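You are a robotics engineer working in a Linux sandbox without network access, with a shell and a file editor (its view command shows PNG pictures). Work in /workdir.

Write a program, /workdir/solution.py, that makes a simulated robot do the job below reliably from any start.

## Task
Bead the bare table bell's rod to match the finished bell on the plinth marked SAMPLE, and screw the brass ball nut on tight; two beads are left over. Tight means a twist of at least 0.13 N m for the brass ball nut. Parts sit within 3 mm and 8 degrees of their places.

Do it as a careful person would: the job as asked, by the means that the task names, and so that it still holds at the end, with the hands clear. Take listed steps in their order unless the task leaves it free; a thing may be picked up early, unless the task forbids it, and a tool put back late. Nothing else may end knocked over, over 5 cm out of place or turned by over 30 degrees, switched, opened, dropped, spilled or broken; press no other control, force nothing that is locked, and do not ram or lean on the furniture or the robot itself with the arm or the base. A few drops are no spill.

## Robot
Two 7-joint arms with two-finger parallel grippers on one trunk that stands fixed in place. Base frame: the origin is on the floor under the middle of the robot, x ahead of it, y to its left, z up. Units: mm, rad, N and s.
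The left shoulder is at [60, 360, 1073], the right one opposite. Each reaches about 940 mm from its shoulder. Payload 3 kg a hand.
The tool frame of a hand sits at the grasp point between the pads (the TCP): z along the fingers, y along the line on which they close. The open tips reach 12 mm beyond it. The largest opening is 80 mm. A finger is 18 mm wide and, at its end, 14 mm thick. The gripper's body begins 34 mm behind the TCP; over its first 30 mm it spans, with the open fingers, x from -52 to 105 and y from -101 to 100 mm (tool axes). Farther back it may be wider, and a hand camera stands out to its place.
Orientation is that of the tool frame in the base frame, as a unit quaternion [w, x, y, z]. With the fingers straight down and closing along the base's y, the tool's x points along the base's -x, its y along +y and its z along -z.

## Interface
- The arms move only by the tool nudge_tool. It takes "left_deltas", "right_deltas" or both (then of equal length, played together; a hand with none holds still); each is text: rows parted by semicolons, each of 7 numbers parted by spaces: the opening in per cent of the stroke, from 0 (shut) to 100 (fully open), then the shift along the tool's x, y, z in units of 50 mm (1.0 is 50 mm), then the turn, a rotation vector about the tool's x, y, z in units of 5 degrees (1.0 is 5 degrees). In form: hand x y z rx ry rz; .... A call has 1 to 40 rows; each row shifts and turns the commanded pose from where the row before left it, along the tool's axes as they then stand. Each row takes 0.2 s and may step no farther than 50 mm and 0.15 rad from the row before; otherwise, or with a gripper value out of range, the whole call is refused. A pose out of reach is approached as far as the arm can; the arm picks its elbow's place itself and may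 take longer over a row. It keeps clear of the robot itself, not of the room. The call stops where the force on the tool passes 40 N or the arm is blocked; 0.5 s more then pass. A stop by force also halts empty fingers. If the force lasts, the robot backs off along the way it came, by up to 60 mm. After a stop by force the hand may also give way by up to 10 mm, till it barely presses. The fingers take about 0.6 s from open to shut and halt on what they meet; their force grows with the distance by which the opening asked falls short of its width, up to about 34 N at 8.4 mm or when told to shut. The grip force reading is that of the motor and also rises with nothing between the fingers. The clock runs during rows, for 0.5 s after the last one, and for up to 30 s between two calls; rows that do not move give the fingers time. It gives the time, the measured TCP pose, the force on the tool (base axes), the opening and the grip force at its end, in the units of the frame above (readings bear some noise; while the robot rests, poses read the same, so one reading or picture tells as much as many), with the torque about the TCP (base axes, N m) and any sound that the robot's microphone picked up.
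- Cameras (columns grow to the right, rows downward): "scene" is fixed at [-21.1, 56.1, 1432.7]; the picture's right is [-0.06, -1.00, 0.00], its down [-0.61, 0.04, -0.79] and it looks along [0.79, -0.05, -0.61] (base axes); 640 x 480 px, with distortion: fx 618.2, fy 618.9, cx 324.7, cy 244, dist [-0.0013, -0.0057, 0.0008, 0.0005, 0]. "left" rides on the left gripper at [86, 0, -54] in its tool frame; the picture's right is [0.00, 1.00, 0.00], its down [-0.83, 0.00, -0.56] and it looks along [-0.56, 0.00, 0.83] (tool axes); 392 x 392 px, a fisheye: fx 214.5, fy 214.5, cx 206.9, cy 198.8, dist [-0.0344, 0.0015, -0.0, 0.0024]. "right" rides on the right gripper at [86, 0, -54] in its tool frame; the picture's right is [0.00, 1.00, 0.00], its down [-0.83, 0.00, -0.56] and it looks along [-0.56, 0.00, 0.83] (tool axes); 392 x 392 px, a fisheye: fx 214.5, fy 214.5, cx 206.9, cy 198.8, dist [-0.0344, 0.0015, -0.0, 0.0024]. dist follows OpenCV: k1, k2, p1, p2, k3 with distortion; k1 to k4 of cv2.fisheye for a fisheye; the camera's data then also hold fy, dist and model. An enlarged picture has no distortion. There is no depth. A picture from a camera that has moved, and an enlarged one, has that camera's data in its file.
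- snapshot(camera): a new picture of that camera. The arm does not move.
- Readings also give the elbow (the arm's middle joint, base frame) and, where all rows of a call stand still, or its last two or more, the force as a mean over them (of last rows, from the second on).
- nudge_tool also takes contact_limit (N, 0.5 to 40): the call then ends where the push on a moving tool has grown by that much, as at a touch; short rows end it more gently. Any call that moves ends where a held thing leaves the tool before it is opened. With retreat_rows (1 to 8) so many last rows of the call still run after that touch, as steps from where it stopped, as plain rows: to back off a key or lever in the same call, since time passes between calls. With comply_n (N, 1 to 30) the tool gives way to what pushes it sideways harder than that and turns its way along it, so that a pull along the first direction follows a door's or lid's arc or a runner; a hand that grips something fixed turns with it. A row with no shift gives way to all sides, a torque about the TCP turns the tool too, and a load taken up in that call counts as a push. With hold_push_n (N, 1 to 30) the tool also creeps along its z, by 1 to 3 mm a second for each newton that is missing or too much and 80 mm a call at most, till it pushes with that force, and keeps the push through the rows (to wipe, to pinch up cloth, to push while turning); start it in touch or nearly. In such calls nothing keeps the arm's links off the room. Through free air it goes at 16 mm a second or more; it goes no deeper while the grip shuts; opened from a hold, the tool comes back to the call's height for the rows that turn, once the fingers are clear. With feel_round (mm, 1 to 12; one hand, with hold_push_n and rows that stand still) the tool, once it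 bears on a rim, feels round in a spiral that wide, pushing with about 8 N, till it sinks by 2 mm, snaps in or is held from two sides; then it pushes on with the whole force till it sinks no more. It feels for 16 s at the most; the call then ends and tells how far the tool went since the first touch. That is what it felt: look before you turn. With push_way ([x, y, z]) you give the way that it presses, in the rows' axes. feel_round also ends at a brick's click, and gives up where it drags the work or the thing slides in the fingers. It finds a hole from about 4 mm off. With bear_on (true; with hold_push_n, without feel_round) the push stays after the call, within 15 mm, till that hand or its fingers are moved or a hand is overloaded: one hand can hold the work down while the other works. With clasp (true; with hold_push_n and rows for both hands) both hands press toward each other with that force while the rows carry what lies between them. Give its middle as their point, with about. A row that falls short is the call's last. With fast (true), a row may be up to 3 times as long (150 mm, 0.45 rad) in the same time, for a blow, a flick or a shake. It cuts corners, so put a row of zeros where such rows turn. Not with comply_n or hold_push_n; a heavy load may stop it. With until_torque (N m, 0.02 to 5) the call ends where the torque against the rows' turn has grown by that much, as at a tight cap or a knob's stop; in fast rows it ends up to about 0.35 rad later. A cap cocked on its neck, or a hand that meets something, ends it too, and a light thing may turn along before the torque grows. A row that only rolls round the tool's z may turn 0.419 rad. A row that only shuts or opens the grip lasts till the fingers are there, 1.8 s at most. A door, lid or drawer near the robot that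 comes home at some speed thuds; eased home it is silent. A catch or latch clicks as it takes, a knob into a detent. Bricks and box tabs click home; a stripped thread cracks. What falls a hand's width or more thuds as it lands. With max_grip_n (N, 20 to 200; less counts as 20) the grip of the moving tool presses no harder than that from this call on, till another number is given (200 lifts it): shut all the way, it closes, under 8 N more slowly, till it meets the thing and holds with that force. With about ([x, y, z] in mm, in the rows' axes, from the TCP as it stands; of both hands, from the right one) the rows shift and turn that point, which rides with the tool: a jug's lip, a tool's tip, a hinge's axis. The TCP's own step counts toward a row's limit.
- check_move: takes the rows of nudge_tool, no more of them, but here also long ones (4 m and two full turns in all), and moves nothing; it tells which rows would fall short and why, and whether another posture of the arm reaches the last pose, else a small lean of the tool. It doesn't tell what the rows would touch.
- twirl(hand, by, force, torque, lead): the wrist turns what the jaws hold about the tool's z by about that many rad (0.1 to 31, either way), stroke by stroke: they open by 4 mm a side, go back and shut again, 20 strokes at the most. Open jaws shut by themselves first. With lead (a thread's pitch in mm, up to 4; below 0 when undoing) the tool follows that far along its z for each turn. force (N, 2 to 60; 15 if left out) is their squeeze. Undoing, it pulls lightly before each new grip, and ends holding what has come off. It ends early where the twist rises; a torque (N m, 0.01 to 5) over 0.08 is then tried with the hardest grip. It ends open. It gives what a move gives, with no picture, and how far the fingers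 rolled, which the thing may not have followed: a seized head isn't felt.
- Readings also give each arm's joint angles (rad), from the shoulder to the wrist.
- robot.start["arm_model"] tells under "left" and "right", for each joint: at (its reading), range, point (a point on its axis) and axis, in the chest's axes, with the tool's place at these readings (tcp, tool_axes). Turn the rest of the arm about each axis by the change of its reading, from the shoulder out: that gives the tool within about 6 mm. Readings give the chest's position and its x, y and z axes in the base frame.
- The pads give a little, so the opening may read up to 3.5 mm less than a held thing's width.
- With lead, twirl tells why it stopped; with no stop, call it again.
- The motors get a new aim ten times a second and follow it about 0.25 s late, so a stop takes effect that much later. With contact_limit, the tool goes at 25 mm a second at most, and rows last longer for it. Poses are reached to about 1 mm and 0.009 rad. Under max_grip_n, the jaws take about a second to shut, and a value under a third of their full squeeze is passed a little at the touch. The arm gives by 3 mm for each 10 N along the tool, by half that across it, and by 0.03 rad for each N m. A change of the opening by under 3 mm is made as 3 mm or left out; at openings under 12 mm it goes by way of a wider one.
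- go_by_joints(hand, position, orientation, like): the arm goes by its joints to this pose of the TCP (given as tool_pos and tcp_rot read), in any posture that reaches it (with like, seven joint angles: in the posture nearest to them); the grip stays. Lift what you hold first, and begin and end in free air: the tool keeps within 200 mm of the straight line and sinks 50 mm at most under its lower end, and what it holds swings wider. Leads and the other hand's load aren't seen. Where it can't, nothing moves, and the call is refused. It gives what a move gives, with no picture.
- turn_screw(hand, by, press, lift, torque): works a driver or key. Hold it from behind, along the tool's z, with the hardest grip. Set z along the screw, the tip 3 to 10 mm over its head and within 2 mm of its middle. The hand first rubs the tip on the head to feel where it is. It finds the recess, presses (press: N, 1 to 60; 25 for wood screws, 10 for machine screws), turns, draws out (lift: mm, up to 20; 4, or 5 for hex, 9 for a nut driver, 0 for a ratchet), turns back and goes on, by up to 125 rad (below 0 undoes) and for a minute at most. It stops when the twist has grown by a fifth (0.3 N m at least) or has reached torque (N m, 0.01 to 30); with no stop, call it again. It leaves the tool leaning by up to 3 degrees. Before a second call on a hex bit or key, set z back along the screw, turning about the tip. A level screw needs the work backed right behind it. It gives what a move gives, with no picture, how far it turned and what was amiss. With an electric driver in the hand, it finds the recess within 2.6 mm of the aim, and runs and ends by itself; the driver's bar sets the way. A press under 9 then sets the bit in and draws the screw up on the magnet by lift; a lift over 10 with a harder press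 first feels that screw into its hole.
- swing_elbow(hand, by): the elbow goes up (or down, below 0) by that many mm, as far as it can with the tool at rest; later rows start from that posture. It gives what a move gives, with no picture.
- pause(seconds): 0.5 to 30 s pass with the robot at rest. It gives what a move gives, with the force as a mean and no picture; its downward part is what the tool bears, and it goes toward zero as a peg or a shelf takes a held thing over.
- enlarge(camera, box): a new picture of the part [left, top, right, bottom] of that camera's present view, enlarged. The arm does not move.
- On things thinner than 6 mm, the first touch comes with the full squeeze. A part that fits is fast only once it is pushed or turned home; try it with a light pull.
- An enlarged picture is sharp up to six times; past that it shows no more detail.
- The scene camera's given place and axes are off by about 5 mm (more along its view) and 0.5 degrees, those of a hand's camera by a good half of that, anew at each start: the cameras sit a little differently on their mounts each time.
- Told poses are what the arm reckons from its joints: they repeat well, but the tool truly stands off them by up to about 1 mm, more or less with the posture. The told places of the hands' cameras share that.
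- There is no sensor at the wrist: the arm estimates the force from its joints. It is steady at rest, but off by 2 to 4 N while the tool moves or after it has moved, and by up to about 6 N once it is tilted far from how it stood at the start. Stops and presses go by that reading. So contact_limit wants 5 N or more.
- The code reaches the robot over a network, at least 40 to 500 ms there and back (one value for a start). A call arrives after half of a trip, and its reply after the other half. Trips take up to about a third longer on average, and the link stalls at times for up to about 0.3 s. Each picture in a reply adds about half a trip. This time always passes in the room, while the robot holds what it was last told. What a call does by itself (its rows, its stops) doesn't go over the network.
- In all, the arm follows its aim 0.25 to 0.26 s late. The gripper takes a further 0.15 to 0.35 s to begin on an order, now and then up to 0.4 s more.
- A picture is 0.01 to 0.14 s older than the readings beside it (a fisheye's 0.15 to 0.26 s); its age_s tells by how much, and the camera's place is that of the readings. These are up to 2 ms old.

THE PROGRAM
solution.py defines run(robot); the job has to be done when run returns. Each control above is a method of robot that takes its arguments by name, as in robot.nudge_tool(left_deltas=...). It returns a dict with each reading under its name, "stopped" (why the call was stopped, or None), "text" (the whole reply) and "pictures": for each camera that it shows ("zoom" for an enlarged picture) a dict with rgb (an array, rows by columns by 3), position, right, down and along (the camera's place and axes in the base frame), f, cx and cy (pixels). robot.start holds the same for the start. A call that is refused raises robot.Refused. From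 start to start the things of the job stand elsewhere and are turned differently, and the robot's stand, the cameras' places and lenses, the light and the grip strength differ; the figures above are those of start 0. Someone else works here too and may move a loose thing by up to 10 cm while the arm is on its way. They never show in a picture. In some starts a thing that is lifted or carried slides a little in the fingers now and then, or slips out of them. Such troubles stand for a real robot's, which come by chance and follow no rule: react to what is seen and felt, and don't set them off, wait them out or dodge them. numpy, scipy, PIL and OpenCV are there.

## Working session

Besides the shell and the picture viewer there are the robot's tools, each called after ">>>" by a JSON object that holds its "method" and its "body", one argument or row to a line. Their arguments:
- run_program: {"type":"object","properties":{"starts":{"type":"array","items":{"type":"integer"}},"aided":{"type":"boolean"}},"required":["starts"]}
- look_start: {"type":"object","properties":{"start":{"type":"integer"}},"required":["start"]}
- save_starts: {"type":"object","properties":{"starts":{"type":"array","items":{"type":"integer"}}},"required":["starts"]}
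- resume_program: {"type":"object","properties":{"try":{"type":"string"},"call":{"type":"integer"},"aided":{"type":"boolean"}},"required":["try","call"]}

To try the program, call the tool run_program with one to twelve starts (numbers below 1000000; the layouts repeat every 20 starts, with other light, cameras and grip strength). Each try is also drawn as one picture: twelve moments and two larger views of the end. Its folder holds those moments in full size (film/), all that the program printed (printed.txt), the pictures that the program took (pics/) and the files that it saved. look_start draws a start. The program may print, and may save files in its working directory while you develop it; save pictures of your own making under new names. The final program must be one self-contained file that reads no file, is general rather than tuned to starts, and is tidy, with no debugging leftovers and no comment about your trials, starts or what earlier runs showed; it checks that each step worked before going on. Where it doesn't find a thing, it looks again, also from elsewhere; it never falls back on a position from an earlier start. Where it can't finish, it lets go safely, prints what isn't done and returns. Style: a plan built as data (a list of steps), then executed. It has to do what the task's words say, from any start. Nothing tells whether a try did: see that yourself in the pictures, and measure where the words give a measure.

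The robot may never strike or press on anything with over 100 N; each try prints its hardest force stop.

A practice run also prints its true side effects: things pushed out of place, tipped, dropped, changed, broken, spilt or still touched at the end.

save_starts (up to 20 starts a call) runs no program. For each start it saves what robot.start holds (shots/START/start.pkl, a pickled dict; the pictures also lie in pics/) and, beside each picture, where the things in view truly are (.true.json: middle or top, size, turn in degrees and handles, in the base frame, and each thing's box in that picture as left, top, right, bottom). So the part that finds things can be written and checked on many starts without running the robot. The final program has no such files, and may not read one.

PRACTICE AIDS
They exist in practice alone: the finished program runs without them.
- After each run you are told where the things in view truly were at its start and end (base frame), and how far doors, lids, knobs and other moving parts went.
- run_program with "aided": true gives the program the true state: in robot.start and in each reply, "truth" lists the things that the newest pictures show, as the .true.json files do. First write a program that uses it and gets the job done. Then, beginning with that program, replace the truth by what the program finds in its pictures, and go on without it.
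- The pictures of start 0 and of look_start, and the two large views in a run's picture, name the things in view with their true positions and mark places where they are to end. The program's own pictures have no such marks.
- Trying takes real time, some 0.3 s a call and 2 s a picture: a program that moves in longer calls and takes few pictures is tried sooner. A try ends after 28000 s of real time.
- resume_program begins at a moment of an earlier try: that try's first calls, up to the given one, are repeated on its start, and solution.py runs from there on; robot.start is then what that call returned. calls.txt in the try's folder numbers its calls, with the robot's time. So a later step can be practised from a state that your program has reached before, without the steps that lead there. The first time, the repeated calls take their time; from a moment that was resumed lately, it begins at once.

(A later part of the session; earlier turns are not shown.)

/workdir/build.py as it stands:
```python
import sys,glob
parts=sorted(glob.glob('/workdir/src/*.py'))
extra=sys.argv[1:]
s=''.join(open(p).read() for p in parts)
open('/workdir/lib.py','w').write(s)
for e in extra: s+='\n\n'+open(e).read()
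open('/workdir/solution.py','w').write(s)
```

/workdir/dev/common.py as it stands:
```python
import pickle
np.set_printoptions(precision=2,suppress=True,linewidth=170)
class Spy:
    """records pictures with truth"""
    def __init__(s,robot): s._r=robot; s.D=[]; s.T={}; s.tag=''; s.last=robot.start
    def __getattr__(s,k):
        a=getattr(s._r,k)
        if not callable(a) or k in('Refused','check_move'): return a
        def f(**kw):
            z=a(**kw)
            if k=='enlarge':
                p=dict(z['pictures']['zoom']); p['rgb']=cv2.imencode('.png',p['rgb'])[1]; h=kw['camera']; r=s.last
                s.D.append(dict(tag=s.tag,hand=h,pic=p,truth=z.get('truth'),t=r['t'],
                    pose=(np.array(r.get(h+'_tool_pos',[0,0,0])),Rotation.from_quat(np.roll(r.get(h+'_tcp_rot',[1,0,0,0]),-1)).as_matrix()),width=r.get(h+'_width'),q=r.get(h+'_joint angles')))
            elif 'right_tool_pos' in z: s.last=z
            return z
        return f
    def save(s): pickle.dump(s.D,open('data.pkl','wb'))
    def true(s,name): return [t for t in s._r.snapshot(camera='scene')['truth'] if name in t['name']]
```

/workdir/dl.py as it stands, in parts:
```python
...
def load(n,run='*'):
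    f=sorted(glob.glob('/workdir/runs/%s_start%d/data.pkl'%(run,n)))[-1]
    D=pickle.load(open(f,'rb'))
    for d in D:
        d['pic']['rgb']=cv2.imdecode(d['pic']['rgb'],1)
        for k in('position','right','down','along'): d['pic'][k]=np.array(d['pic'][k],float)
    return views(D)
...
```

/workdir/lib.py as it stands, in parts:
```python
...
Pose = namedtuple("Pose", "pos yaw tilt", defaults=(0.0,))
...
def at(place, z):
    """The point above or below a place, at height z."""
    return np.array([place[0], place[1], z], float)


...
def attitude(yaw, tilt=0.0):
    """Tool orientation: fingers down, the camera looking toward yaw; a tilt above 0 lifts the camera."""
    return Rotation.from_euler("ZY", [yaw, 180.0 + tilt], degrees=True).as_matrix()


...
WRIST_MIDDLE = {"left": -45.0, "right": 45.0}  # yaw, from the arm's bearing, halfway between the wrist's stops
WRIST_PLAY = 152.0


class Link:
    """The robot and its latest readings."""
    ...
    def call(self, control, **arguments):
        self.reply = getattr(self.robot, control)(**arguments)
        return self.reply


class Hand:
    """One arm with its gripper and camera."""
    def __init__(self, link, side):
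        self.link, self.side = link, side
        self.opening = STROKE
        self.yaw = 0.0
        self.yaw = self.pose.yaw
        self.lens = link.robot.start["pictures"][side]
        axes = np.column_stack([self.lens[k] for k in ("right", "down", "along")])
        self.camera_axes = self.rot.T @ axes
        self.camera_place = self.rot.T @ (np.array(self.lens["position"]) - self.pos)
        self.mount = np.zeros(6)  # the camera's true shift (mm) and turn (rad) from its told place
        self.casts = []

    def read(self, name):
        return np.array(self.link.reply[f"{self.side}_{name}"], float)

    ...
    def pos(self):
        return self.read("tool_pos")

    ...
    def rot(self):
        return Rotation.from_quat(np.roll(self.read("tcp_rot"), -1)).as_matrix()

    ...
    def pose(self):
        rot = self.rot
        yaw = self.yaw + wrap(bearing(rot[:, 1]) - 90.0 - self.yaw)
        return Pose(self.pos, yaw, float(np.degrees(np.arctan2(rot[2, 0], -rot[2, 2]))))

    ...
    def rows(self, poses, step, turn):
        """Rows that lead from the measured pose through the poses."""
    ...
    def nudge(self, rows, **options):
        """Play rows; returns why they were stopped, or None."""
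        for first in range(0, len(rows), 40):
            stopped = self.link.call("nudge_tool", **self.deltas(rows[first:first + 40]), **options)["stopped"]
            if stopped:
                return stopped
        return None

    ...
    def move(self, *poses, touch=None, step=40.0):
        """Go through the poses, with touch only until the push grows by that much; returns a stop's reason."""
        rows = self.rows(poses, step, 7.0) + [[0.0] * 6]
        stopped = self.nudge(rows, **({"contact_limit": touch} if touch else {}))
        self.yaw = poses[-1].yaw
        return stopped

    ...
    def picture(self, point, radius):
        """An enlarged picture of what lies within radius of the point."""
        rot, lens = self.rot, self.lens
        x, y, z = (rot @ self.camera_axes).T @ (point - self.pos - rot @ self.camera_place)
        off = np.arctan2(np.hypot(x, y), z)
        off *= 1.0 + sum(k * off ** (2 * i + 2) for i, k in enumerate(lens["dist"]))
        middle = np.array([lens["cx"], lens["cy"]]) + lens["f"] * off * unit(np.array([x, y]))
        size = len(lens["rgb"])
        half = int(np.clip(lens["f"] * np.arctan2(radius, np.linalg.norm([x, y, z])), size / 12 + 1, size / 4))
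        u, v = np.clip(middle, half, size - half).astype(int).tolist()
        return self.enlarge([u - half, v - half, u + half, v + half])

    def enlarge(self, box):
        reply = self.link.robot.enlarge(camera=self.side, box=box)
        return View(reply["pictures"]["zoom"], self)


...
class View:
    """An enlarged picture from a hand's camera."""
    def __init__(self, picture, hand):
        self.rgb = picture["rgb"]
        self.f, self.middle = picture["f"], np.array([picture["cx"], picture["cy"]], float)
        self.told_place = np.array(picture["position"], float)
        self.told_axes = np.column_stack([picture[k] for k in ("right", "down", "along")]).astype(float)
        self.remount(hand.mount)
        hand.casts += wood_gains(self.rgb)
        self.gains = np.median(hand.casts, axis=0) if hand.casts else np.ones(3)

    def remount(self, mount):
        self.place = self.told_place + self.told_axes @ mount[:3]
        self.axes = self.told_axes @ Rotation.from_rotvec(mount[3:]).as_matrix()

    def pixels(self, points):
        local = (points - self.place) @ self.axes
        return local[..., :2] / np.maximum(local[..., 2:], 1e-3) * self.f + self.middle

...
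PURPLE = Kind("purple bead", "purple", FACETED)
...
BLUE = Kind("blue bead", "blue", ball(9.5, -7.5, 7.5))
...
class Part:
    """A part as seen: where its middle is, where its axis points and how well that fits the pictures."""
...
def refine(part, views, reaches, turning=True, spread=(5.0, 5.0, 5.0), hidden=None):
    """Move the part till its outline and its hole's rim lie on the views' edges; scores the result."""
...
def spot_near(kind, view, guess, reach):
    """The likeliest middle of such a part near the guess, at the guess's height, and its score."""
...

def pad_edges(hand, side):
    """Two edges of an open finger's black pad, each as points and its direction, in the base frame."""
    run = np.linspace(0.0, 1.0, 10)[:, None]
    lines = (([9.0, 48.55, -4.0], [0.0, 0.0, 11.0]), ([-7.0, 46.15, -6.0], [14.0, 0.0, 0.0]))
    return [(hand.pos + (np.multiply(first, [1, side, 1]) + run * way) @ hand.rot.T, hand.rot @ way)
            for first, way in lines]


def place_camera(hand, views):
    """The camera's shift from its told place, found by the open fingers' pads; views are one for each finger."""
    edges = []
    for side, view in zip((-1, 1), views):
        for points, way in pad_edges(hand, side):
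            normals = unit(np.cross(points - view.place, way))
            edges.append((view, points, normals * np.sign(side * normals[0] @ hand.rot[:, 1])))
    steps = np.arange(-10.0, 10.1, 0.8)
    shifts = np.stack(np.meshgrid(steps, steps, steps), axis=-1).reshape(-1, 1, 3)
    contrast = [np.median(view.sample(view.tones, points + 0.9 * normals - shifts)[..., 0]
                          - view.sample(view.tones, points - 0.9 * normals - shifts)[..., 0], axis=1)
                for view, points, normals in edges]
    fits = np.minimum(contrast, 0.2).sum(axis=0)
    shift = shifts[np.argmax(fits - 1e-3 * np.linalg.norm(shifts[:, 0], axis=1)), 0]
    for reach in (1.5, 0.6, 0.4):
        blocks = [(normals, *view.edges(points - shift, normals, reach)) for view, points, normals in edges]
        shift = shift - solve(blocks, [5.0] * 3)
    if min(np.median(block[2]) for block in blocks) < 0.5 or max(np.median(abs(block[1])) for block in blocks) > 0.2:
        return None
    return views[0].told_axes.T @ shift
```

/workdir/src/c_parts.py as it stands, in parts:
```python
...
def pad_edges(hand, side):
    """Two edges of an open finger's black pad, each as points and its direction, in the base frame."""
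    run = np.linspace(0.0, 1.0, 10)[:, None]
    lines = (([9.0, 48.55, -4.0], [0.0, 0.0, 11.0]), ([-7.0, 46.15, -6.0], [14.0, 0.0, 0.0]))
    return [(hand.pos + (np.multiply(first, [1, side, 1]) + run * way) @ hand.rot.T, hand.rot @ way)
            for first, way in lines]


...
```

```bash
cd /workdir; python3 - <<'E'
s=open('src/a_core.py').read()
s=s.replace('''        self.yaw = 0.0
        self.yaw = self.pose.yaw
        self.lens = link.robot.start["pictures"][side]
        axes = np.column_stack([self.lens[k] for k in ("right", "down", "along")])
        self.camera_axes = self.rot.T @ axes
        self.camera_place = self.rot.T @ (np.array(self.lens["position"]) - self.pos)
''','''        self.bias = np.zeros(3)  # from the arm's readings to the finer pose that comes with a picture
        self.yaw = 0.0
        self.moved = False
        self.lens = link.robot.start["pictures"][side]
''')
s=s.replace('return self.read("tool_pos")','return self.read("tool_pos") + self.bias')
s=s.replace('''WRIST_PLAY = 152.0
''','''WRIST_PLAY = 152.0
CAMERA_PLACE = np.array([86.0, 0.0, -54.0])
CAMERA_AXES = Rotation.from_euler("YZ", [-34.26, 90.0], degrees=True).as_matrix()
''')
s=s.replace('(rot @ self.camera_axes).T @ (point - self.pos - rot @ self.camera_place)','(rot @ CAMERA_AXES).T @ (point - self.pos - rot @ CAMERA_PLACE)')
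s=s.replace('''        reply = self.link.robot.enlarge(camera=self.side, box=box)
        return View(reply["pictures"]["zoom"], self)''','''        if self.moved:
            self.link.call("pause", seconds=0.8)
            self.moved = False
        view = View(self.link.robot.enlarge(camera=self.side, box=box)["pictures"]["zoom"], self)
        self.bias = view.tool_pos - self.read("tool_pos")
        return view''')
s=s.replace('''        """Play rows; returns why they were stopped, or None."""
''','''        """Play rows; returns why they were stopped, or None."""
        self.moved = True
''')
s=s.replace('self.rows(poses, step, 7.0) + [[0.0] * 6]','self.rows(poses, step, 7.0)')
open('src/a_core.py','w').write(s)
s=open('src/b_view.py').read()
s=s.replace('''        self.remount(hand.mount)
''','''        self.tool_rot = self.told_axes @ CAMERA_AXES.T
        self.tool_pos = self.told_place - self.tool_rot @ CAMERA_PLACE
        self.remount(hand.mount)
''')
open('src/b_view.py','w').write(s)
s=open('src/c_parts.py').read()
s=s.replace('def pad_edges(hand, side):','def pad_edges(view, side):').replace('(hand.pos + (np.multiply(first, [1, side, 1]) + run * way) @ hand.rot.T, hand.rot @ way)','(view.tool_pos + (np.multiply(first, [1, side, 1]) + run * way) @ view.tool_rot.T, view.tool_rot @ way)')
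s=s.replace('def place_camera(hand, views):','def camera_shift(views):').replace('pad_edges(hand, side):\n            normals','pad_edges(view, side):\n            normals').replace('@ hand.rot[:, 1]','@ view.tool_rot[:, 1]')
open('src/c_parts.py','w').write(s)
E
cat > dev/kin.py <<'E'
def run(robot):
    S=Spy(robot); L=Link(S); R=Hand(L,'right'); Lf=Hand(L,'left')
    S.tag='finger'
    for s in(-1,1): R.picture(R.pos+R.rot@[9,s*47,-3],12)
    Lf.move(Pose(np.array([430,430,1050.]),0))
    P=np.array(S.true('purple')[0]['centre'],float)
    R.move(Pose(at(P,975),-60)); 
    S.tag='far'
    for yaw in (-50,70,190):
        R.move(Pose(at(P,975),yaw)); R.picture(P,40)
    S.tag='yaw'
    for yaw in (190,130,70,10,-50):
        R.move(Pose(at(P,815),yaw)); R.picture(P,18)
    S.tag='shift'
    for d in([0,25,0],[0,-25,0],[0,0,-30],[0,0,30]):
        R.move(Pose(at(P,815)+attitude(yaw)@d,yaw)); R.picture(P,18)
    for d in S.D: d['at']=P
    S.save()
E
python3 build.py dev/common.py dev/kin.py; python3 -c "
import lib; print(lib.CAMERA_AXES.round(4))"
```

```text
[[ 0.     -0.8265 -0.5629]
 [ 1.      0.      0.    ]
 [ 0.     -0.5629  0.8265]]
```

>>> {"method": "run_program", "body": {
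  "starts": [47,48,50],
  "aided": true
}}

```text
start 47: the program crashed; ended at 4 s after 4 calls; force stops 0; side effects: none; picture: runs/021_start47/film.png
truly, at the start (base frame, mm): bare table bell middle [546.0, -99.0, 835.0], turned 83.0 degrees; brass collar middle [504.0, 223.0, 765.0], turned 47.0 degrees; large red bead middle [561.0, 211.0, 771.0], turned 63.0 degrees; white disc bead middle [507.0, 161.0, 765.0], turned -53.0 degrees; teal faceted bead middle [643.0, 63.0, 770.0], turned 127.0 degrees; white disc bead middle [593.0, -24.0, 773.0], turned -124.0 degrees; small yellow bead middle [420.0, 63.0, 767.0], turned -115.0 degrees; brass ball nut middle [617.0, 183.0, 770.0], turned 74.0 degrees; finished sample bell middle [558.0, -237.0, 868.0], turned -81.0 degrees; sample plinth middle [558.0, -237.0, 773.0], turned -81.0 degrees; trinket dish middle [705.0, -145.0, 772.0], turned -90.0 degrees; small blue bead middle [471.0, -9.0, 775.0], turned -90.0 degrees; gift tag middle [730.0, -262.0, 760.0], turned 0.0 degrees; trinket dish middle [705.0, -25.0, 772.0], turned -90.0 degrees; green bead board middle [525.0, 45.0, 764.0], turned -90.0 degrees; rubber stamp middle [815.0, -125.0, 799.0], turned 0.0 degrees
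truly, at the end (base frame, mm): bare table bell middle [546.0, -99.0, 835.0], turned 83.0 degrees; brass collar middle [504.0, 223.0, 765.0], turned 47.0 degrees; large red bead middle [561.0, 211.0, 771.0], turned 63.0 degrees; white disc bead middle [507.0, 161.0, 765.0], turned -53.0 degrees; teal faceted bead middle [643.0, 63.0, 770.0], turned 127.0 degrees; white disc bead middle [593.0, -24.0, 773.0], turned -124.0 degrees; small yellow bead middle [420.0, 63.0, 767.0], turned -115.0 degrees; brass ball nut middle [617.0, 183.0, 770.0], turned 74.0 degrees; finished sample bell middle [558.0, -237.0, 868.0], turned -81.0 degrees; sample plinth middle [558.0, -237.0, 773.0], turned -81.0 degrees; trinket dish middle [705.0, -145.0, 772.0], turned -90.0 degrees; small blue bead middle [471.0, -9.0, 775.0], turned -90.0 degrees; gift tag middle [730.0, -262.0, 760.0], turned 0.0 degrees; trinket dish middle [705.0, -25.0, 772.0], turned -90.0 degrees; green bead board middle [525.0, 45.0, 764.0], turned -90.0 degrees; rubber stamp middle [815.0, -125.0, 799.0], turned 0.0 degrees
Traceback (most recent call last):
  File "solution.py", line 593, in run
    P=np.array(S.true('purple')[0]['centre'],float)
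               ~~~~~~~~~~~~~~~~^^^
IndexError: list index out of range

start 48: the program crashed; ended at 3 s after 4 calls; force stops 0; side effects: none; picture: runs/021_start48/film.png
truly, at the start (base frame, mm): bare table bell middle [593.0, -219.0, 835.0], turned -67.0 degrees; brass collar middle [521.0, -79.0, 765.0], turned -149.0 degrees; large red bead middle [707.0, 106.0, 771.0], turned 4.0 degrees; white disc bead middle [551.0, -13.0, 773.0], turned 158.0 degrees; teal faceted bead middle [719.0, -82.0, 770.0], turned -50.0 degrees; white disc bead middle [685.0, -136.0, 773.0], turned -54.0 degrees; small yellow bead middle [589.0, -38.0, 775.0], turned -161.0 degrees; brass ball nut middle [738.0, 12.0, 770.0], turned 13.0 degrees; finished sample bell middle [656.0, -356.0, 868.0], turned -91.0 degrees; purple faceted bead middle [625.0, -1.0, 778.0], turned -90.0 degrees; sample plinth middle [656.0, -356.0, 773.0], turned -91.0 degrees; green bead board middle [625.0, -55.0, 764.0], turned -90.0 degrees; small blue bead middle [571.0, -109.0, 775.0], turned -90.0 degrees; trinket dish middle [805.0, -245.0, 772.0], turned -90.0 degrees; gift tag middle [830.0, -362.0, 760.0], turned 0.0 degrees; trinket dish middle [805.0, -125.0, 772.0], turned -90.0 degrees
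truly, at the end (base frame, mm): bare table bell middle [593.0, -219.0, 835.0], turned -67.0 degrees; brass collar middle [521.0, -79.0, 765.0], turned -149.0 degrees; large red bead middle [707.0, 106.0, 771.0], turned 4.0 degrees; white disc bead middle [551.0, -13.0, 773.0], turned 158.0 degrees; teal faceted bead middle [719.0, -82.0, 770.0], turned -50.0 degrees; white disc bead middle [685.0, -136.0, 773.0], turned -54.0 degrees; small yellow bead middle [589.0, -38.0, 775.0], turned -161.0 degrees; brass ball nut middle [738.0, 12.0, 770.0], turned 13.0 degrees; finished sample bell middle [656.0, -356.0, 868.0], turned -91.0 degrees; sample plinth middle [656.0, -356.0, 773.0], turned -91.0 degrees; small blue bead middle [571.0, -109.0, 775.0], turned -90.0 degrees; trinket dish middle [805.0, -245.0, 772.0], turned -90.0 degrees; green bead board middle [625.0, -55.0, 764.0], turned -90.0 degrees; gift tag middle [830.0, -362.0, 760.0], turned 0.0 degrees; trinket dish middle [805.0, -125.0, 772.0], turned -90.0 degrees
Traceback (most recent call last):
  File "solution.py", line 593, in run
    P=np.array(S.true('purple')[0]['centre'],float)
               ~~~~~~~~~~~~~~~~^^^
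IndexError: list index out of range

start 50: the program crashed; ended at 3 s after 4 calls; force stops 0; side effects: none; picture: runs/021_start50/film.png
truly, at the start (base frame, mm): bare table bell middle [587.0, -114.0, 835.0], turned -87.0 degrees; brass collar middle [489.0, -127.0, 765.0], turned -163.0 degrees; large red bead middle [669.0, 199.0, 771.0], turned -86.0 degrees; white disc bead middle [533.0, 188.0, 765.0], turned -180.0 degrees; teal faceted bead middle [629.0, 45.0, 778.0], turned -90.0 degrees; white disc bead middle [674.0, 1.0, 765.0], turned 166.0 degrees; small yellow bead middle [472.0, 77.0, 767.0], turned -134.0 degrees; brass ball nut middle [668.0, -63.0, 770.0], turned 78.0 degrees; finished sample bell middle [574.0, -223.0, 868.0], turned -100.0 degrees; purple faceted bead middle [575.0, 99.0, 778.0], turned -90.0 degrees; sample plinth middle [574.0, -223.0, 773.0], turned -100.0 degrees; green bead board middle [575.0, 45.0, 764.0], turned -90.0 degrees; trinket dish middle [755.0, -145.0, 772.0], turned -90.0 degrees; small blue bead middle [521.0, -9.0, 775.0], turned -90.0 degrees; gift tag middle [780.0, -262.0, 760.0], turned 0.0 degrees; kitchen scale tare button middle [744.0, 75.0, 779.0], slid to -0.0 (shut 0.0, open 2.0)
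truly, at the end (base frame, mm): bare table bell middle [587.0, -114.0, 835.0], turned -87.0 degrees; brass collar middle [489.0, -127.0, 765.0], turned -163.0 degrees; large red bead middle [669.0, 199.0, 771.0], turned -86.0 degrees; white disc bead middle [533.0, 188.0, 765.0], turned -180.0 degrees; teal faceted bead middle [629.0, 45.0, 778.0], turned -90.0 degrees; white disc bead middle [674.0, 1.0, 765.0], turned 166.0 degrees; small yellow bead middle [472.0, 77.0, 767.0], turned -134.0 degrees; brass ball nut middle [668.0, -63.0, 770.0], turned 78.0 degrees; finished sample bell middle [574.0, -223.0, 868.0], turned -100.0 degrees; sample plinth middle [574.0, -223.0, 773.0], turned -100.0 degrees; trinket dish middle [755.0, -145.0, 772.0], turned -90.0 degrees; small blue bead middle [521.0, -9.0, 775.0], turned -90.0 degrees; gift tag middle [780.0, -262.0, 760.0], turned 0.0 degrees; trinket dish middle [755.0, -25.0, 772.0], turned -90.0 degrees; rubber stamp middle [865.0, -125.0, 799.0], turned 0.0 degrees; green bead board middle [575.0, 45.0, 764.0], turned -90.0 degrees
truly, parts that move: kitchen scale tare button slides from 0 (shut) to 2 (open) mm: -0 at the start, -0 to -0 on the way, -0 at the end
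Traceback (most recent call last):
  File "solution.py", line 593, in run
    P=np.array(S.true('purple')[0]['centre'],float)
               ~~~~~~~~~~~~~~~~^^^
IndexError: list index out of range
```

```bash
cd /workdir && cat > t_kin.py <<'E'
from dl import *
from lib import *
np.set_printoptions(precision=2,suppress=True,linewidth=160)
def cam(D,h='right'):
    F=[d for d in D if d['tag']=='finger' and d['hand']==h][:2]
    return camera_shift([d['v'] for d in F])
if __name__=='__main__':
 M=pickle.load(open('mounts.pkl','rb'))
 for n in M:
    D=load(n,'018'); m=M[n]
    # finger-equivalent shift of bundle mount
    q=CAMERA_AXES.T@(np.array([2,0,-3.])-CAMERA_PLACE)
    print(n,'finger',cam(D),'bundle-equiv',m[:3]+np.cross(m[3:],q),'diff tool',CAMERA_AXES@(m[:3]+np.cross(m[3:],q)-cam(D)))
 for n in (47,48,50):
  D=load(n,'021'); t=cam(D); C=D[2:]; obs=[]
  for d in C:
    v=d['v']; v.remount(np.r_[t,0,0,0]); c,s=spot_near(PURPLE,v,d['at'],8)
    p=refine(Part(PURPLE,c),[v],(2,1.2,.8,.8),turning=False); obs.append(v.pixels(p.centre)); d['dist']=np.linalg.norm(p.centre-v.place)
  for free in (0,1):
   def res(x):
     r=[]; rot=np.radians(x[3:6])
     for d,o in zip(C,obs):
        v=d['v']; v.remount(np.r_[t-np.cross(rot,q)+CAMERA_AXES.T@x[:3],rot]); r+=list((v.pixels(x[6:])-o)*np.linalg.norm(x[6:]-v.place)/v.f)
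     return np.r_[r,x[:3]*(.05 if free else 100),x[3:6]/.3*.1]
   x=least_squares(res,np.r_[np.zeros(6),C[0]['at']]).x; r=res(x)[:-6].reshape(-1,2)
   print(n,x[:6],x[6:]-C[0]['at'],'\n  ',r[:,0],'\n  ',r[:,1])
  print('   size',np.array([d['dist']-np.linalg.norm(x[6:]-d['v'].place) for d in C]))
E
python3 t_kin.py
```

```text
40 finger [-2.17 -0.81  5.41] bundle-equiv [-2.25 -0.87  6.14] diff tool [-0.36 -0.09  0.64]
44 finger [2.99 1.98 2.35] bundle-equiv [2.89 2.72 2.3 ] diff tool [-0.58 -0.1  -0.46]
47 finger [ 0.76 -0.86  1.06] bundle-equiv [ 0.84 -0.67  0.75] diff tool [ 0.02  0.08 -0.36]
48 finger [0.42 1.32 3.91] bundle-equiv [0.24 1.42 3.81] diff tool [-0.03 -0.18 -0.13]
49 finger [-0.31 -0.52  2.08] bundle-equiv [-0.51 -0.47  1.83] diff tool [ 0.09 -0.21 -0.23]
50 finger [-1.89 -1.98  5.35] bundle-equiv [-2.22 -2.72  4.71] diff tool [ 0.96 -0.33 -0.11]Traceback (most recent call last):
  File "/workdir/t_kin.py", line 15, in <module>
    D=load(n,'021'); t=cam(D); C=D[2:]; obs=[]
  File "/workdir/dl.py", line 3, in load
    f=sorted(glob.glob('/workdir/runs/%s_start%d/data.pkl'%(run,n)))[-1]
      ~~~~~~~~~~~~~~~~~~~~~~~~~~~~~~~~~~~~~~~~~~~~~~~~~~~~~~~~~~~~~~^^^^
IndexError: list index out of range
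```

```bash
cd /workdir && sed -i "s/P=np.array(S.true('purple')\[0\]\['centre'\],float)/R.move(Pose(np.array([560,0,1050.]),0)); P=np.array(S.true('purple','right')[0]['centre'],float)/" dev/kin.py && sed -i "s/def true(s,name): return \[t for t in s._r.snapshot(camera='scene')/def true(s,name,cam='scene'): return [t for t in s._r.snapshot(camera=cam)/" dev/common.py && python3 build.py dev/common.py dev/kin.py && sed -i "s/'021'/'022'/; s/for n in (47,48,50)/for n in (47,50)/" t_kin.py
```

```text
(no output)
```

>>> {"method": "run_program", "body": {
  "starts": [47,50],
  "aided": true
}}

```text
start 47: the program ran to its end; ended at 55 s after 42 calls; force stops 0; side effects: none; picture: runs/022_start47/film.png
truly, at the start (base frame, mm): bare table bell middle [546.0, -99.0, 835.0], turned 83.0 degrees; brass collar middle [504.0, 223.0, 765.0], turned 47.0 degrees; large red bead middle [561.0, 211.0, 771.0], turned 63.0 degrees; white disc bead middle [507.0, 161.0, 765.0], turned -53.0 degrees; teal faceted bead middle [643.0, 63.0, 770.0], turned 127.0 degrees; white disc bead middle [593.0, -24.0, 773.0], turned -124.0 degrees; small yellow bead middle [420.0, 63.0, 767.0], turned -115.0 degrees; brass ball nut middle [617.0, 183.0, 770.0], turned 74.0 degrees; finished sample bell middle [558.0, -237.0, 868.0], turned -81.0 degrees; sample plinth middle [558.0, -237.0, 773.0], turned -81.0 degrees; trinket dish middle [705.0, -145.0, 772.0], turned -90.0 degrees; small blue bead middle [471.0, -9.0, 775.0], turned -90.0 degrees; gift tag middle [730.0, -262.0, 760.0], turned 0.0 degrees; trinket dish middle [705.0, -25.0, 772.0], turned -90.0 degrees; green bead board middle [525.0, 45.0, 764.0], turned -90.0 degrees; rubber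 stamp middle [815.0, -125.0, 799.0], turned 0.0 degrees
truly, at the end (base frame, mm): bare table bell middle [546.0, -99.0, 835.0], turned 83.0 degrees; brass collar middle [504.0, 223.0, 765.0], turned 47.0 degrees; large red bead middle [561.0, 211.0, 771.0], turned 63.0 degrees; white disc bead middle [507.0, 161.0, 765.0], turned -53.0 degrees; teal faceted bead middle [643.0, 63.0, 770.0], turned 127.0 degrees; white disc bead middle [593.0, -24.0, 773.0], turned -124.0 degrees; small yellow bead middle [420.0, 63.0, 767.0], turned -115.0 degrees; brass ball nut middle [617.0, 183.0, 770.0], turned 74.0 degrees; purple faceted bead middle [525.0, 99.0, 778.0], turned -90.0 degrees; green bead board middle [525.0, 45.0, 764.0], turned -90.0 degrees; small blue bead middle [471.0, -9.0, 775.0], turned -90.0 degrees; kitchen scale tare button middle [694.0, 75.0, 779.0], slid to -0.0 (shut 0.0, open 2.0); trinket dish middle [705.0, -25.0, 772.0], turned -90.0 degrees; kitchen scale middle [780.0, 130.0, 769.0], turned -90.0 degrees; trinket dish middle [705.0, -145.0, 772.0], turned -90.0 degrees; ink pad middle [824.0, -30.0, 767.0], turned -90.0 degrees
truly, parts that move: kitchen scale tare button slides from 0 (shut) to 2 (open) mm: -0 at the start, -0 to -0 on the way, -0 at the end

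start 50: the program ran to its end; ended at 54 s after 42 calls; force stops 0; side effects: none; picture: runs/022_start50/film.png
truly, at the start (base frame, mm): bare table bell middle [587.0, -114.0, 835.0], turned -87.0 degrees; brass collar middle [489.0, -127.0, 765.0], turned -163.0 degrees; large red bead middle [669.0, 199.0, 771.0], turned -86.0 degrees; white disc bead middle [533.0, 188.0, 765.0], turned -180.0 degrees; teal faceted bead middle [629.0, 45.0, 778.0], turned -90.0 degrees; white disc bead middle [674.0, 1.0, 765.0], turned 166.0 degrees; small yellow bead middle [472.0, 77.0, 767.0], turned -134.0 degrees; brass ball nut middle [668.0, -63.0, 770.0], turned 78.0 degrees; finished sample bell middle [574.0, -223.0, 868.0], turned -100.0 degrees; purple faceted bead middle [575.0, 99.0, 778.0], turned -90.0 degrees; sample plinth middle [574.0, -223.0, 773.0], turned -100.0 degrees; green bead board middle [575.0, 45.0, 764.0], turned -90.0 degrees; trinket dish middle [755.0, -145.0, 772.0], turned -90.0 degrees; small blue bead middle [521.0, -9.0, 775.0], turned -90.0 degrees; gift tag middle [780.0, -262.0, 760.0], turned 0.0 degrees; kitchen scale tare button middle [744.0, 75.0, 779.0], slid to -0.0 (shut 0.0, open 2.0)
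truly, at the end (base frame, mm): bare table bell middle [587.0, -114.0, 835.0], turned -87.0 degrees; brass collar middle [489.0, -127.0, 765.0], turned -163.0 degrees; large red bead middle [669.0, 199.0, 771.0], turned -86.0 degrees; white disc bead middle [533.0, 188.0, 765.0], turned -180.0 degrees; teal faceted bead middle [629.0, 45.0, 778.0], turned -90.0 degrees; white disc bead middle [674.0, 1.0, 765.0], turned 166.0 degrees; small yellow bead middle [472.0, 77.0, 767.0], turned -134.0 degrees; brass ball nut middle [668.0, -63.0, 770.0], turned 78.0 degrees; purple faceted bead middle [575.0, 99.0, 778.0], turned -90.0 degrees; green bead board middle [575.0, 45.0, 764.0], turned -90.0 degrees; small blue bead middle [521.0, -9.0, 775.0], turned -90.0 degrees; kitchen scale tare button middle [744.0, 75.0, 779.0], slid to -0.0 (shut 0.0, open 2.0); trinket dish middle [755.0, -25.0, 772.0], turned -90.0 degrees; kitchen scale middle [830.0, 130.0, 769.0], turned -90.0 degrees; trinket dish middle [755.0, -145.0, 772.0], turned -90.0 degrees; sample plinth middle [574.0, -223.0, 773.0], turned -100.0 degrees
truly, parts that move: kitchen scale tare button slides from 0 (shut) to 2 (open) mm: -0 at the start, -0 to -0 on the way, -0 at the end
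```

```bash
cd /workdir && python3 t_kin.py | tail -n +7
```

```text
47 [ 0.   -0.    0.    0.21 -0.12  0.07] [-1.3   0.16 -1.31] 
   [ 0.23 -0.18 -0.02  0.13  0.07  0.2  -0.07 -0.05 -0.49  0.06  0.06 -0.04] 
   [ 0.05  0.15 -0.09 -0.14 -0.1   0.11  0.04 -0.19 -0.05 -0.1  -0.16  0.28]
47 [ 1.26 -0.01  0.24 -0.05 -0.09  0.03] [-1.33  0.16 -2.6 ] 
   [ 0.21 -0.17 -0.04  0.14  0.1   0.23 -0.05 -0.04 -0.18 -0.24  0.05 -0.01] 
   [ 0.    0.12 -0.11 -0.09 -0.05  0.17  0.09 -0.16 -0.01 -0.05 -0.02  0.1 ]
   size [-3.42 -2.93 -2.63 -2.32 -2.69 -2.55 -2.36 -2.21 -2.03 -1.69 -3.   -2.39]
50 [ 0.   -0.    0.    0.01 -0.03  0.02] [ 0.32 -0.57 -0.77] 
   [ 0.09 -0.06  0.09 -0.23 -0.03 -0.02 -0.15  0.01 -0.34  0.23 -0.02 -0.18] 
   [ 0.03  0.12 -0.03 -0.11 -0.08 -0.07  0.01 -0.18 -0.1  -0.1  -0.15  0.42]
50 [ 1.36 -0.16 -0.11 -0.29  0.04  0.02] [ 0.29 -0.6  -1.75] 
   [ 0.01 -0.09  0.06 -0.13  0.11  0.1  -0.05  0.07  0.06 -0.06  0.02 -0.09] 
   [ 0.    0.06 -0.03 -0.03 -0.01 -0.03  0.04 -0.12 -0.04 -0.05  0.01  0.19]
   size [-4.08 -3.71 -2.76 -2.75 -2.71 -2.73 -2.63 -3.04 -2.19 -2.86 -3.87 -3.27]
```

```bash
cd /workdir && cat > t_kin4.py <<'E'
from t_kin import *
q=CAMERA_AXES.T@(np.array([2,0,-3.])-CAMERA_PLACE)
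S=[]
for run,n,sig in [('018',n,.2) for n in(40,44,47,48,49,50)]+[('022',47,.08),('022',50,.08),('019',48,.25)]:
  D=load(n,run); t=cam(D); C=[d for d in D if d['tag'] in('cal','far','yaw','shift')]; obs=[]
  kind=BLUE if C[0].get('name')=='blue' else PURPLE
  for d in C:
    v=d['v']; v.remount(np.r_[t,0,0,0]); c,s=spot_near(kind,v,d['at'],8)
    p=refine(Part(kind,c),[v],(2,1.2,.8,.8),turning=False); obs.append(v.pixels(p.centre))
  S.append((t,C,obs,sig,n))
def res(x):
    r=[]
    for i,(t,C,obs,sig,n) in enumerate(S):
        y=x[3+6*i:9+6*i]; rot=np.radians(y[:3]); P=C[0]['at']+y[3:]
        for d,o in zip(C,obs):
            v=d['v']; v.remount(np.r_[t-np.cross(rot,q)+CAMERA_AXES.T@x[:3],rot]); r+=list((v.pixels(P)-o)*np.linalg.norm(P-v.place)/v.f/sig)
        r+=list(y[:3]/.3)+list(y[3:]/.7)
    return np.array(r)
s=least_squares(res,np.zeros(3+6*len(S)),loss='soft_l1',f_scale=2); x=s.x
print(x[:3],np.sqrt(np.diag(np.linalg.inv(s.jac.T@s.jac)))[:3],s.fun.std()); print(x[3:].reshape(-1,6))
E
python3 t_kin4.py
```

```text
[ 0.7 -0.1 -0.9] [0.15 0.03 0.19] 1.016608017973838
[[-0.14  0.06 -0.15  0.2   0.29 -0.69]
 [ 0.28  0.07  0.32  0.49 -0.55 -0.59]
 [ 0.12  0.11 -0.18 -1.22  0.16 -0.91]
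 [ 0.06  0.15 -0.06  0.53  0.47 -1.65]
 [-0.16  0.04  0.    0.29  0.01 -0.72]
 [-0.13 -0.    0.13  0.31 -0.57 -0.18]
 [ 0.06 -0.02 -0.01 -1.36  0.13 -0.97]
 [-0.15  0.02  0.02  0.3  -0.59 -0.4 ]
 [-0.44  0.1   0.12  0.37  0.43 -1.08]]
```

```bash
cd /workdir && sed -i 's/\[9.0, 48.55, -4.0\]/[9.0, 49.0, -4.0]/; s/\[-7.0, 46.15, -6.0\]/[-7.0, 47.0, -6.0]/' src/c_parts.py; for r in 011 016; do echo "== $r"; sed -n '/^def run/,$p' runs/${r}_start6/solution.py; cut -c1-260 runs/${r}_start6/printed.txt | tail -32; done
```

```text
== 011
def run(robot):
    b=Bot(robot); b.r=robot.pause(seconds=0.5); show(b,'0',robot)
    def nud(s,**k): b.r=robot.nudge_tool(right_deltas=s,**k)
    nud(';'.join(['0 0 0 0.04 0 0 0']*10),contact_limit=6); show(b,'touch',robot)
    home,R0=pose(b.r,'right'); tot=0
    for i in range(9):
        N=8
        nud(';'.join(['0 0 0 0 0 0 0']*4),hold_push_n=N)
        n=int((1.95-b.r['right_joint angles'][6])/0.4)
        for m in ([n] if i<6 else [3,3,3,n-9]):
            nud(';'.join(['0 0 0 0 0 0 4.6']*m),hold_push_n=N); tot+=m*0.4014; show(b,'fwd %.1f'%tot,robot)
        nud('38 0 0 0 0 0 0')
        if i<2:
            show(b,'open'); b.r=robot.pause(seconds=2); show(b,'pause'); nud('38 0 0 -0.06 0 0 0'); show(b,'up3')
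        else: nud('38 0 0 -0.06 0 0 0')
        n=int((b.r['right_joint angles'][6]+3.5)/0.4)
        nud(';'.join(['38 0 0 0 0 0 -4.6']*n))
        b.g['right']=38
        fine(b,'right',home-[0,0,min(4.5,tot*0.8/6.28)],pose(b.r,'right')[1])
        nud('0 0 0 0 0 0 0'); show(b,'shut')
open 252.2 [514.1, -174.0, 920.9] q7 1.791 F [1.9, -0.9, -0.8] M [0.03, 0.17, -0.04] w 30.4 [] 
pause 254.8 [514.0, -174.0, 920.9] q7 1.791 F [1.8, -0.9, -0.7] M [0.01, 0.18, -0.01] w 30.4 [] 
up3 255.7 [513.0, -175.0, 920.9] q7 1.787 F [0.9, -0.2, -0.3] M [-0.02, 0.1, -0.04] w 30.4 [] 
shut 260.9 [513.4, -173.8, 920.9] q7 -3.412 F [0.8, -0.8, 0.2] M [-0.02, 0.09, 0.05] w 20.5 [] 
fwd 6.4 266.6 [514.3, -173.5, 920.2] q7 1.787 F [0.4, -0.6, 8.7] M [-0.17, -0.1, -0.06] w 20.5 [] [([514.0, -173.0, 835.0], -170.0, 0), ([514.0, -173.0, 917.0], -124.0, 0)]
open 268.5 [514.2, -173.5, 920.2] q7 1.787 F [0.3, -0.3, 0.6] M [-0.16, -0.1, -0.04] w 30.4 [] 
pause 271.1 [514.1, -173.5, 920.2] q7 1.787 F [0.3, -0.3, 0.6] M [-0.17, -0.06, -0.04] w 30.4 [] 
up3 272.0 [514.1, -173.5, 920.2] q7 1.787 F [0.3, -0.2, 0.5] M [-0.15, -0.08, -0.05] w 30.4 [] 
shut 280.6 [513.1, -174.3, 919.7] q7 -3.428 F [0.1, 0.4, -0.1] M [-0.11, -0.05, 0.04] w 20.5 [] 
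fwd 11.6 286.2 [514.8, -174.2, 918.9] q7 1.777 F [0.3, -2.8, 7.1] M [-0.02, -0.02, 0.08] w 20.5 [] [([514.0, -173.0, 836.0], -174.0, 0), ([514.0, -172.0, 916.0], -63.0, 0)]
shut 294.1 [513.5, -174.3, 919.7] q7 -3.431 F [1.1, -1.1, -1.2] M [0.03, 0.02, 0.1] w 20.5 [] 
fwd 16.9 299.9 [514.2, -174.4, 918.6] q7 1.77 F [0.8, -1.6, 6.8] M [-0.27, 0.15, 0.05] w 20.5 [] [([514.0, -173.0, 835.0], -174.0, 0), ([514.0, -173.0, 915.0], -2.0, 0)]
shut 308.6 [513.6, -174.3, 918.9] q7 -3.445 F [0.6, -0.3, 0.1] M [-0.2, 0.03, -0.05] w 20.5 [] 
fwd 22.1 314.3 [514.4, -174.0, 917.9] q7 1.761 F [1.5, -2.6, 6.2] M [0.09, -0.04, -0.04] w 20.5 [] [([514.0, -173.0, 835.0], -174.0, 0), ([514.0, -173.0, 915.0], 58.0, 0)]
shut 323.8 [513.6, -174.2, 918.3] q7 -3.451 F [0.3, -0.3, -0.7] M [-0.08, -0.03, -0.03] w 20.5 [] 
fwd 27.3 329.5 [514.3, -174.2, 917.3] q7 1.751 F [-0.9, -1.2, 7.5] M [-0.04, 0.06, 0.02] w 20.5 [] [([514.0, -173.0, 835.0], -175.0, 0), ([514.0, -173.0, 914.0], 119.0, 0)]
shut 339.1 [513.6, -174.3, 917.6] q7 -3.459 F [0.7, 0.4, 0.7] M [-0.07, 0.09, -0.04] w 20.5 [] 
fwd 28.5 342.1 [513.5, -173.0, 917.2] q7 -2.255 F [0.5, 0.3, 7.0] M [-0.16, 0.07, -0.04] w 20.5 [] [([514.0, -173.0, 835.0], -175.0, 0), ([514.0, -173.0, 914.0], 50.0, 0)]
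fwd 29.7 343.7 [515.0, -173.3, 917.1] q7 -1.051 F [1.2, 2.6, 6.1] M [-0.06, -0.13, 0.07] w 20.5 [] [([515.0, -174.0, 835.0], -176.0, 0), ([514.0, -174.0, 914.0], -20.0, 0)]
fwd 30.9 345.4 [515.8, -174.0, 916.5] q7 0.15 F [2.4, -1.1, 8.3] M [-0.05, 0.02, -0.04] w 20.5 [] [([515.0, -174.0, 835.0], -176.0, 0), ([515.0, -174.0, 914.0], -89.0, 0)]
fwd 32.5 347.3 [514.5, -174.8, 916.6] q7 1.74 F [1.8, -3.3, 9.9] M [0.05, 0.05, -0.09] w 20.5 [] [([514.0, -173.0, 835.0], -176.0, 0), ([514.0, -173.0, 914.0], 179.0, 0)]
shut 355.8 [513.5, -174.1, 916.9] q7 -3.457 F [0.8, -1.8, 0.3] M [0.05, -0.14, 0.04] w 20.5 [] 
fwd 33.7 358.7 [513.9, -174.0, 916.4] q7 -2.251 F [-1.9, -1.7, 8.9] M [-0.1, -0.14, -0.07] w 20.5 [] [([514.0, -173.0, 835.0], -176.0, 0), ([514.0, -173.0, 913.0], 110.0, 0)]
fwd 34.9 360.3 [514.5, -173.6, 916.2] q7 -1.058 F [1.0, -0.4, 5.6] M [-0.09, -0.02, 0.1] w 20.5 [] [([514.0, -173.0, 835.0], -176.0, 0), ([514.0, -173.0, 913.0], 41.0, 0)]
fwd 36.1 362.0 [515.0, -174.0, 915.9] q7 0.136 F [2.8, -2.3, 5.8] M [-0.06, 0.03, 0.08] w 20.5 [] [([514.0, -173.0, 835.0], -176.0, 0), ([514.0, -173.0, 913.0], -28.0, 0)]
fwd 37.7 364.0 [513.9, -173.5, 915.7] q7 1.733 F [1.0, -1.2, 7.0] M [0.01, -0.06, 0.07] w 20.5 [] [([513.0, -172.0, 835.0], -179.0, 0), ([513.0, -172.0, 913.0], -120.0, 0)]
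shut 375.5 [513.3, -174.5, 916.7] q7 -3.466 F [1.2, -0.9, 0.4] M [0.04, 0.03, 0.09] w 20.5 [] 
fwd 38.9 378.4 [514.2, -174.6, 915.5] q7 -2.264 F [0.0, -1.2, 8.4] M [-0.11, 0.11, 0.07] w 20.5 [] [([515.0, -174.0, 835.0], 130.0, 0), ([515.0, -174.0, 913.0], 171.0, 0)]
fwd 40.1 380.1 [514.1, -174.5, 914.6] q7 -1.065 F [0.6, 0.3, 7.4] M [-0.19, 0.08, -0.06] w 20.5 [] [([514.0, -175.0, 835.0], 66.0, 0), ([514.0, -175.0, 913.0], 102.0, 0)]
fwd 41.3 381.9 [514.3, -174.0, 913.7] q7 0.133 F [0.1, -0.5, 8.9] M [-0.14, -0.04, 0.13] w 20.5 [] [([513.0, -174.0, 835.0], 1.0, 0), ([513.0, -174.0, 913.0], 34.0, 0)]
fwd 42.9 383.9 [514.3, -173.7, 913.7] q7 1.731 F [-0.8, -0.7, 11.2] M [-0.03, -0.05, 0.1] w 20.5 [] [([514.0, -172.0, 835.0], -88.0, 0), ([514.0, -172.0, 913.0], -58.0, 0)]
shut 391.8 [513.4, -174.1, 916.7] q7 -3.464 F [-0.3, 0.2, 0.6] M [-0.07, -0.02, -0.11] w 20.5 [] 
== 016
def run(robot):
    b=Bot(robot); b.r=robot.pause(seconds=0.5)
    def nud(s,**k): b.r=robot.nudge_tool(right_deltas=s,**k)
    def rel():
        T={x['name']:x for x in robot.snapshot(camera='right')['truth']}
        B,N=T['bare table bell'],T['brass ball nut']
        return int(B['yaw']),int((N['yaw']-B['yaw'])%360)
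    home=np.array([513.6,-173.3,916]); b.g['right']=36
    for s in range(3):
        nud('36 0 0 0 0 0 0'); b.g['right']=36
        b.go('right',home,ori(105+32,0)); fine(b,'right',home,ori(105+32,0))
        nud('0 0 0 0 0 0 0'); show(b,'shut')
        out=[]
        for i in range(8):
            nud('0 0 0 0 0 0 1.6'); out.append((b.r['right_wrist_torque'][2],rel()[1],[l[:80] for l in snd(b.r) if not l.startswith('truth')]))
        print(out,rel()); show(b,'end')
    nud('36 0 0 0 0 0 0'); show(b,'open'); print(rel())
    b.go('right',home,ori(105+32,0))
    b.r=robot.twirl(hand='right',by=1.0,force=60,torque=0.3); show(b,'twirl'); print(rel())
    b.r=robot.twirl(hand='right',by=0.5,force=60,torque=0.15); show(b,'twirl'); print(rel())
shut 415.8 [513.5, -173.2, 916.7] q7 -1.958 F [2.4, 1.1, -0.6] M [-0.14, 0.16, 0.04] w 20.5 [] 
[(-0.05, 51, []), (0.09, 43, []), (0.06, 37, []), (0.17, 30, []), (0.17, 24, []), (0.31, 17, []), (0.27, 12, []), (0.24, 12, [])] (180, 12)
end 423.8 [513.3, -173.1, 916.4] q7 -0.86 F [-1.4, -2.6, 0.9] M [0.15, 0.12, 0.24] w 20.8 [] 
shut 429.3 [513.7, -173.2, 915.2] q7 -1.957 F [0.7, -0.2, 0.1] M [0.13, -0.09, -0.01] w 20.8 [] 
[(0.11, 11, []), (0.09, 11, []), (0.16, 11, []), (0.25, 11, []), (0.22, 11, []), (0.09, 11, []), (0.23, 11, []), (0.11, 10, [])] (180, 10)
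end 437.4 [513.4, -173.8, 915.0] q7 -0.852 F [-2.0, 1.0, -0.5] M [-0.06, -0.07, 0.11] w 20.8 [] 
shut 442.9 [513.7, -173.3, 916.1] q7 -1.967 F [-0.4, -0.2, 0.1] M [-0.19, -0.05, -0.03] w 20.8 [] 
[(0.12, 11, []), (-0.01, 10, []), (0.17, 10, []), (0.11, 10, []), (0.11, 10, []), (0.2, 9, []), (0.21, 9, []), (0.26, 9, [])] (179, 9)
end 451.1 [513.5, -172.8, 915.5] q7 -0.853 F [-2.9, -1.2, -0.1] M [0.03, -0.02, 0.26] w 20.8 [] 
open 452.7 [513.8, -172.8, 915.7] q7 -0.855 F [-0.7, -0.8, 0.0] M [0.03, -0.06, 0.03] w 28.8 [] 
(180, 8)
twirl 463.2 [513.3, -173.2, 915.8] q7 -0.963 F [0.6, -0.6, -0.5] M [-0.03, 0.14, 0.06] w 32.5 ['fingers rolled: 0.995', 'strokes: 1'] 
(179, 9)
twirl 475.7 [512.9, -173.0, 916.1] q7 -0.958 F [1.4, 0.2, -1.4] M [-0.05, -0.03, 0.05] w 32.5 ['fingers rolled: 0.0', 'strokes: 2', 'stopped: the twist at the wrist rose to the torque asked for'] 
(179, 9)
```

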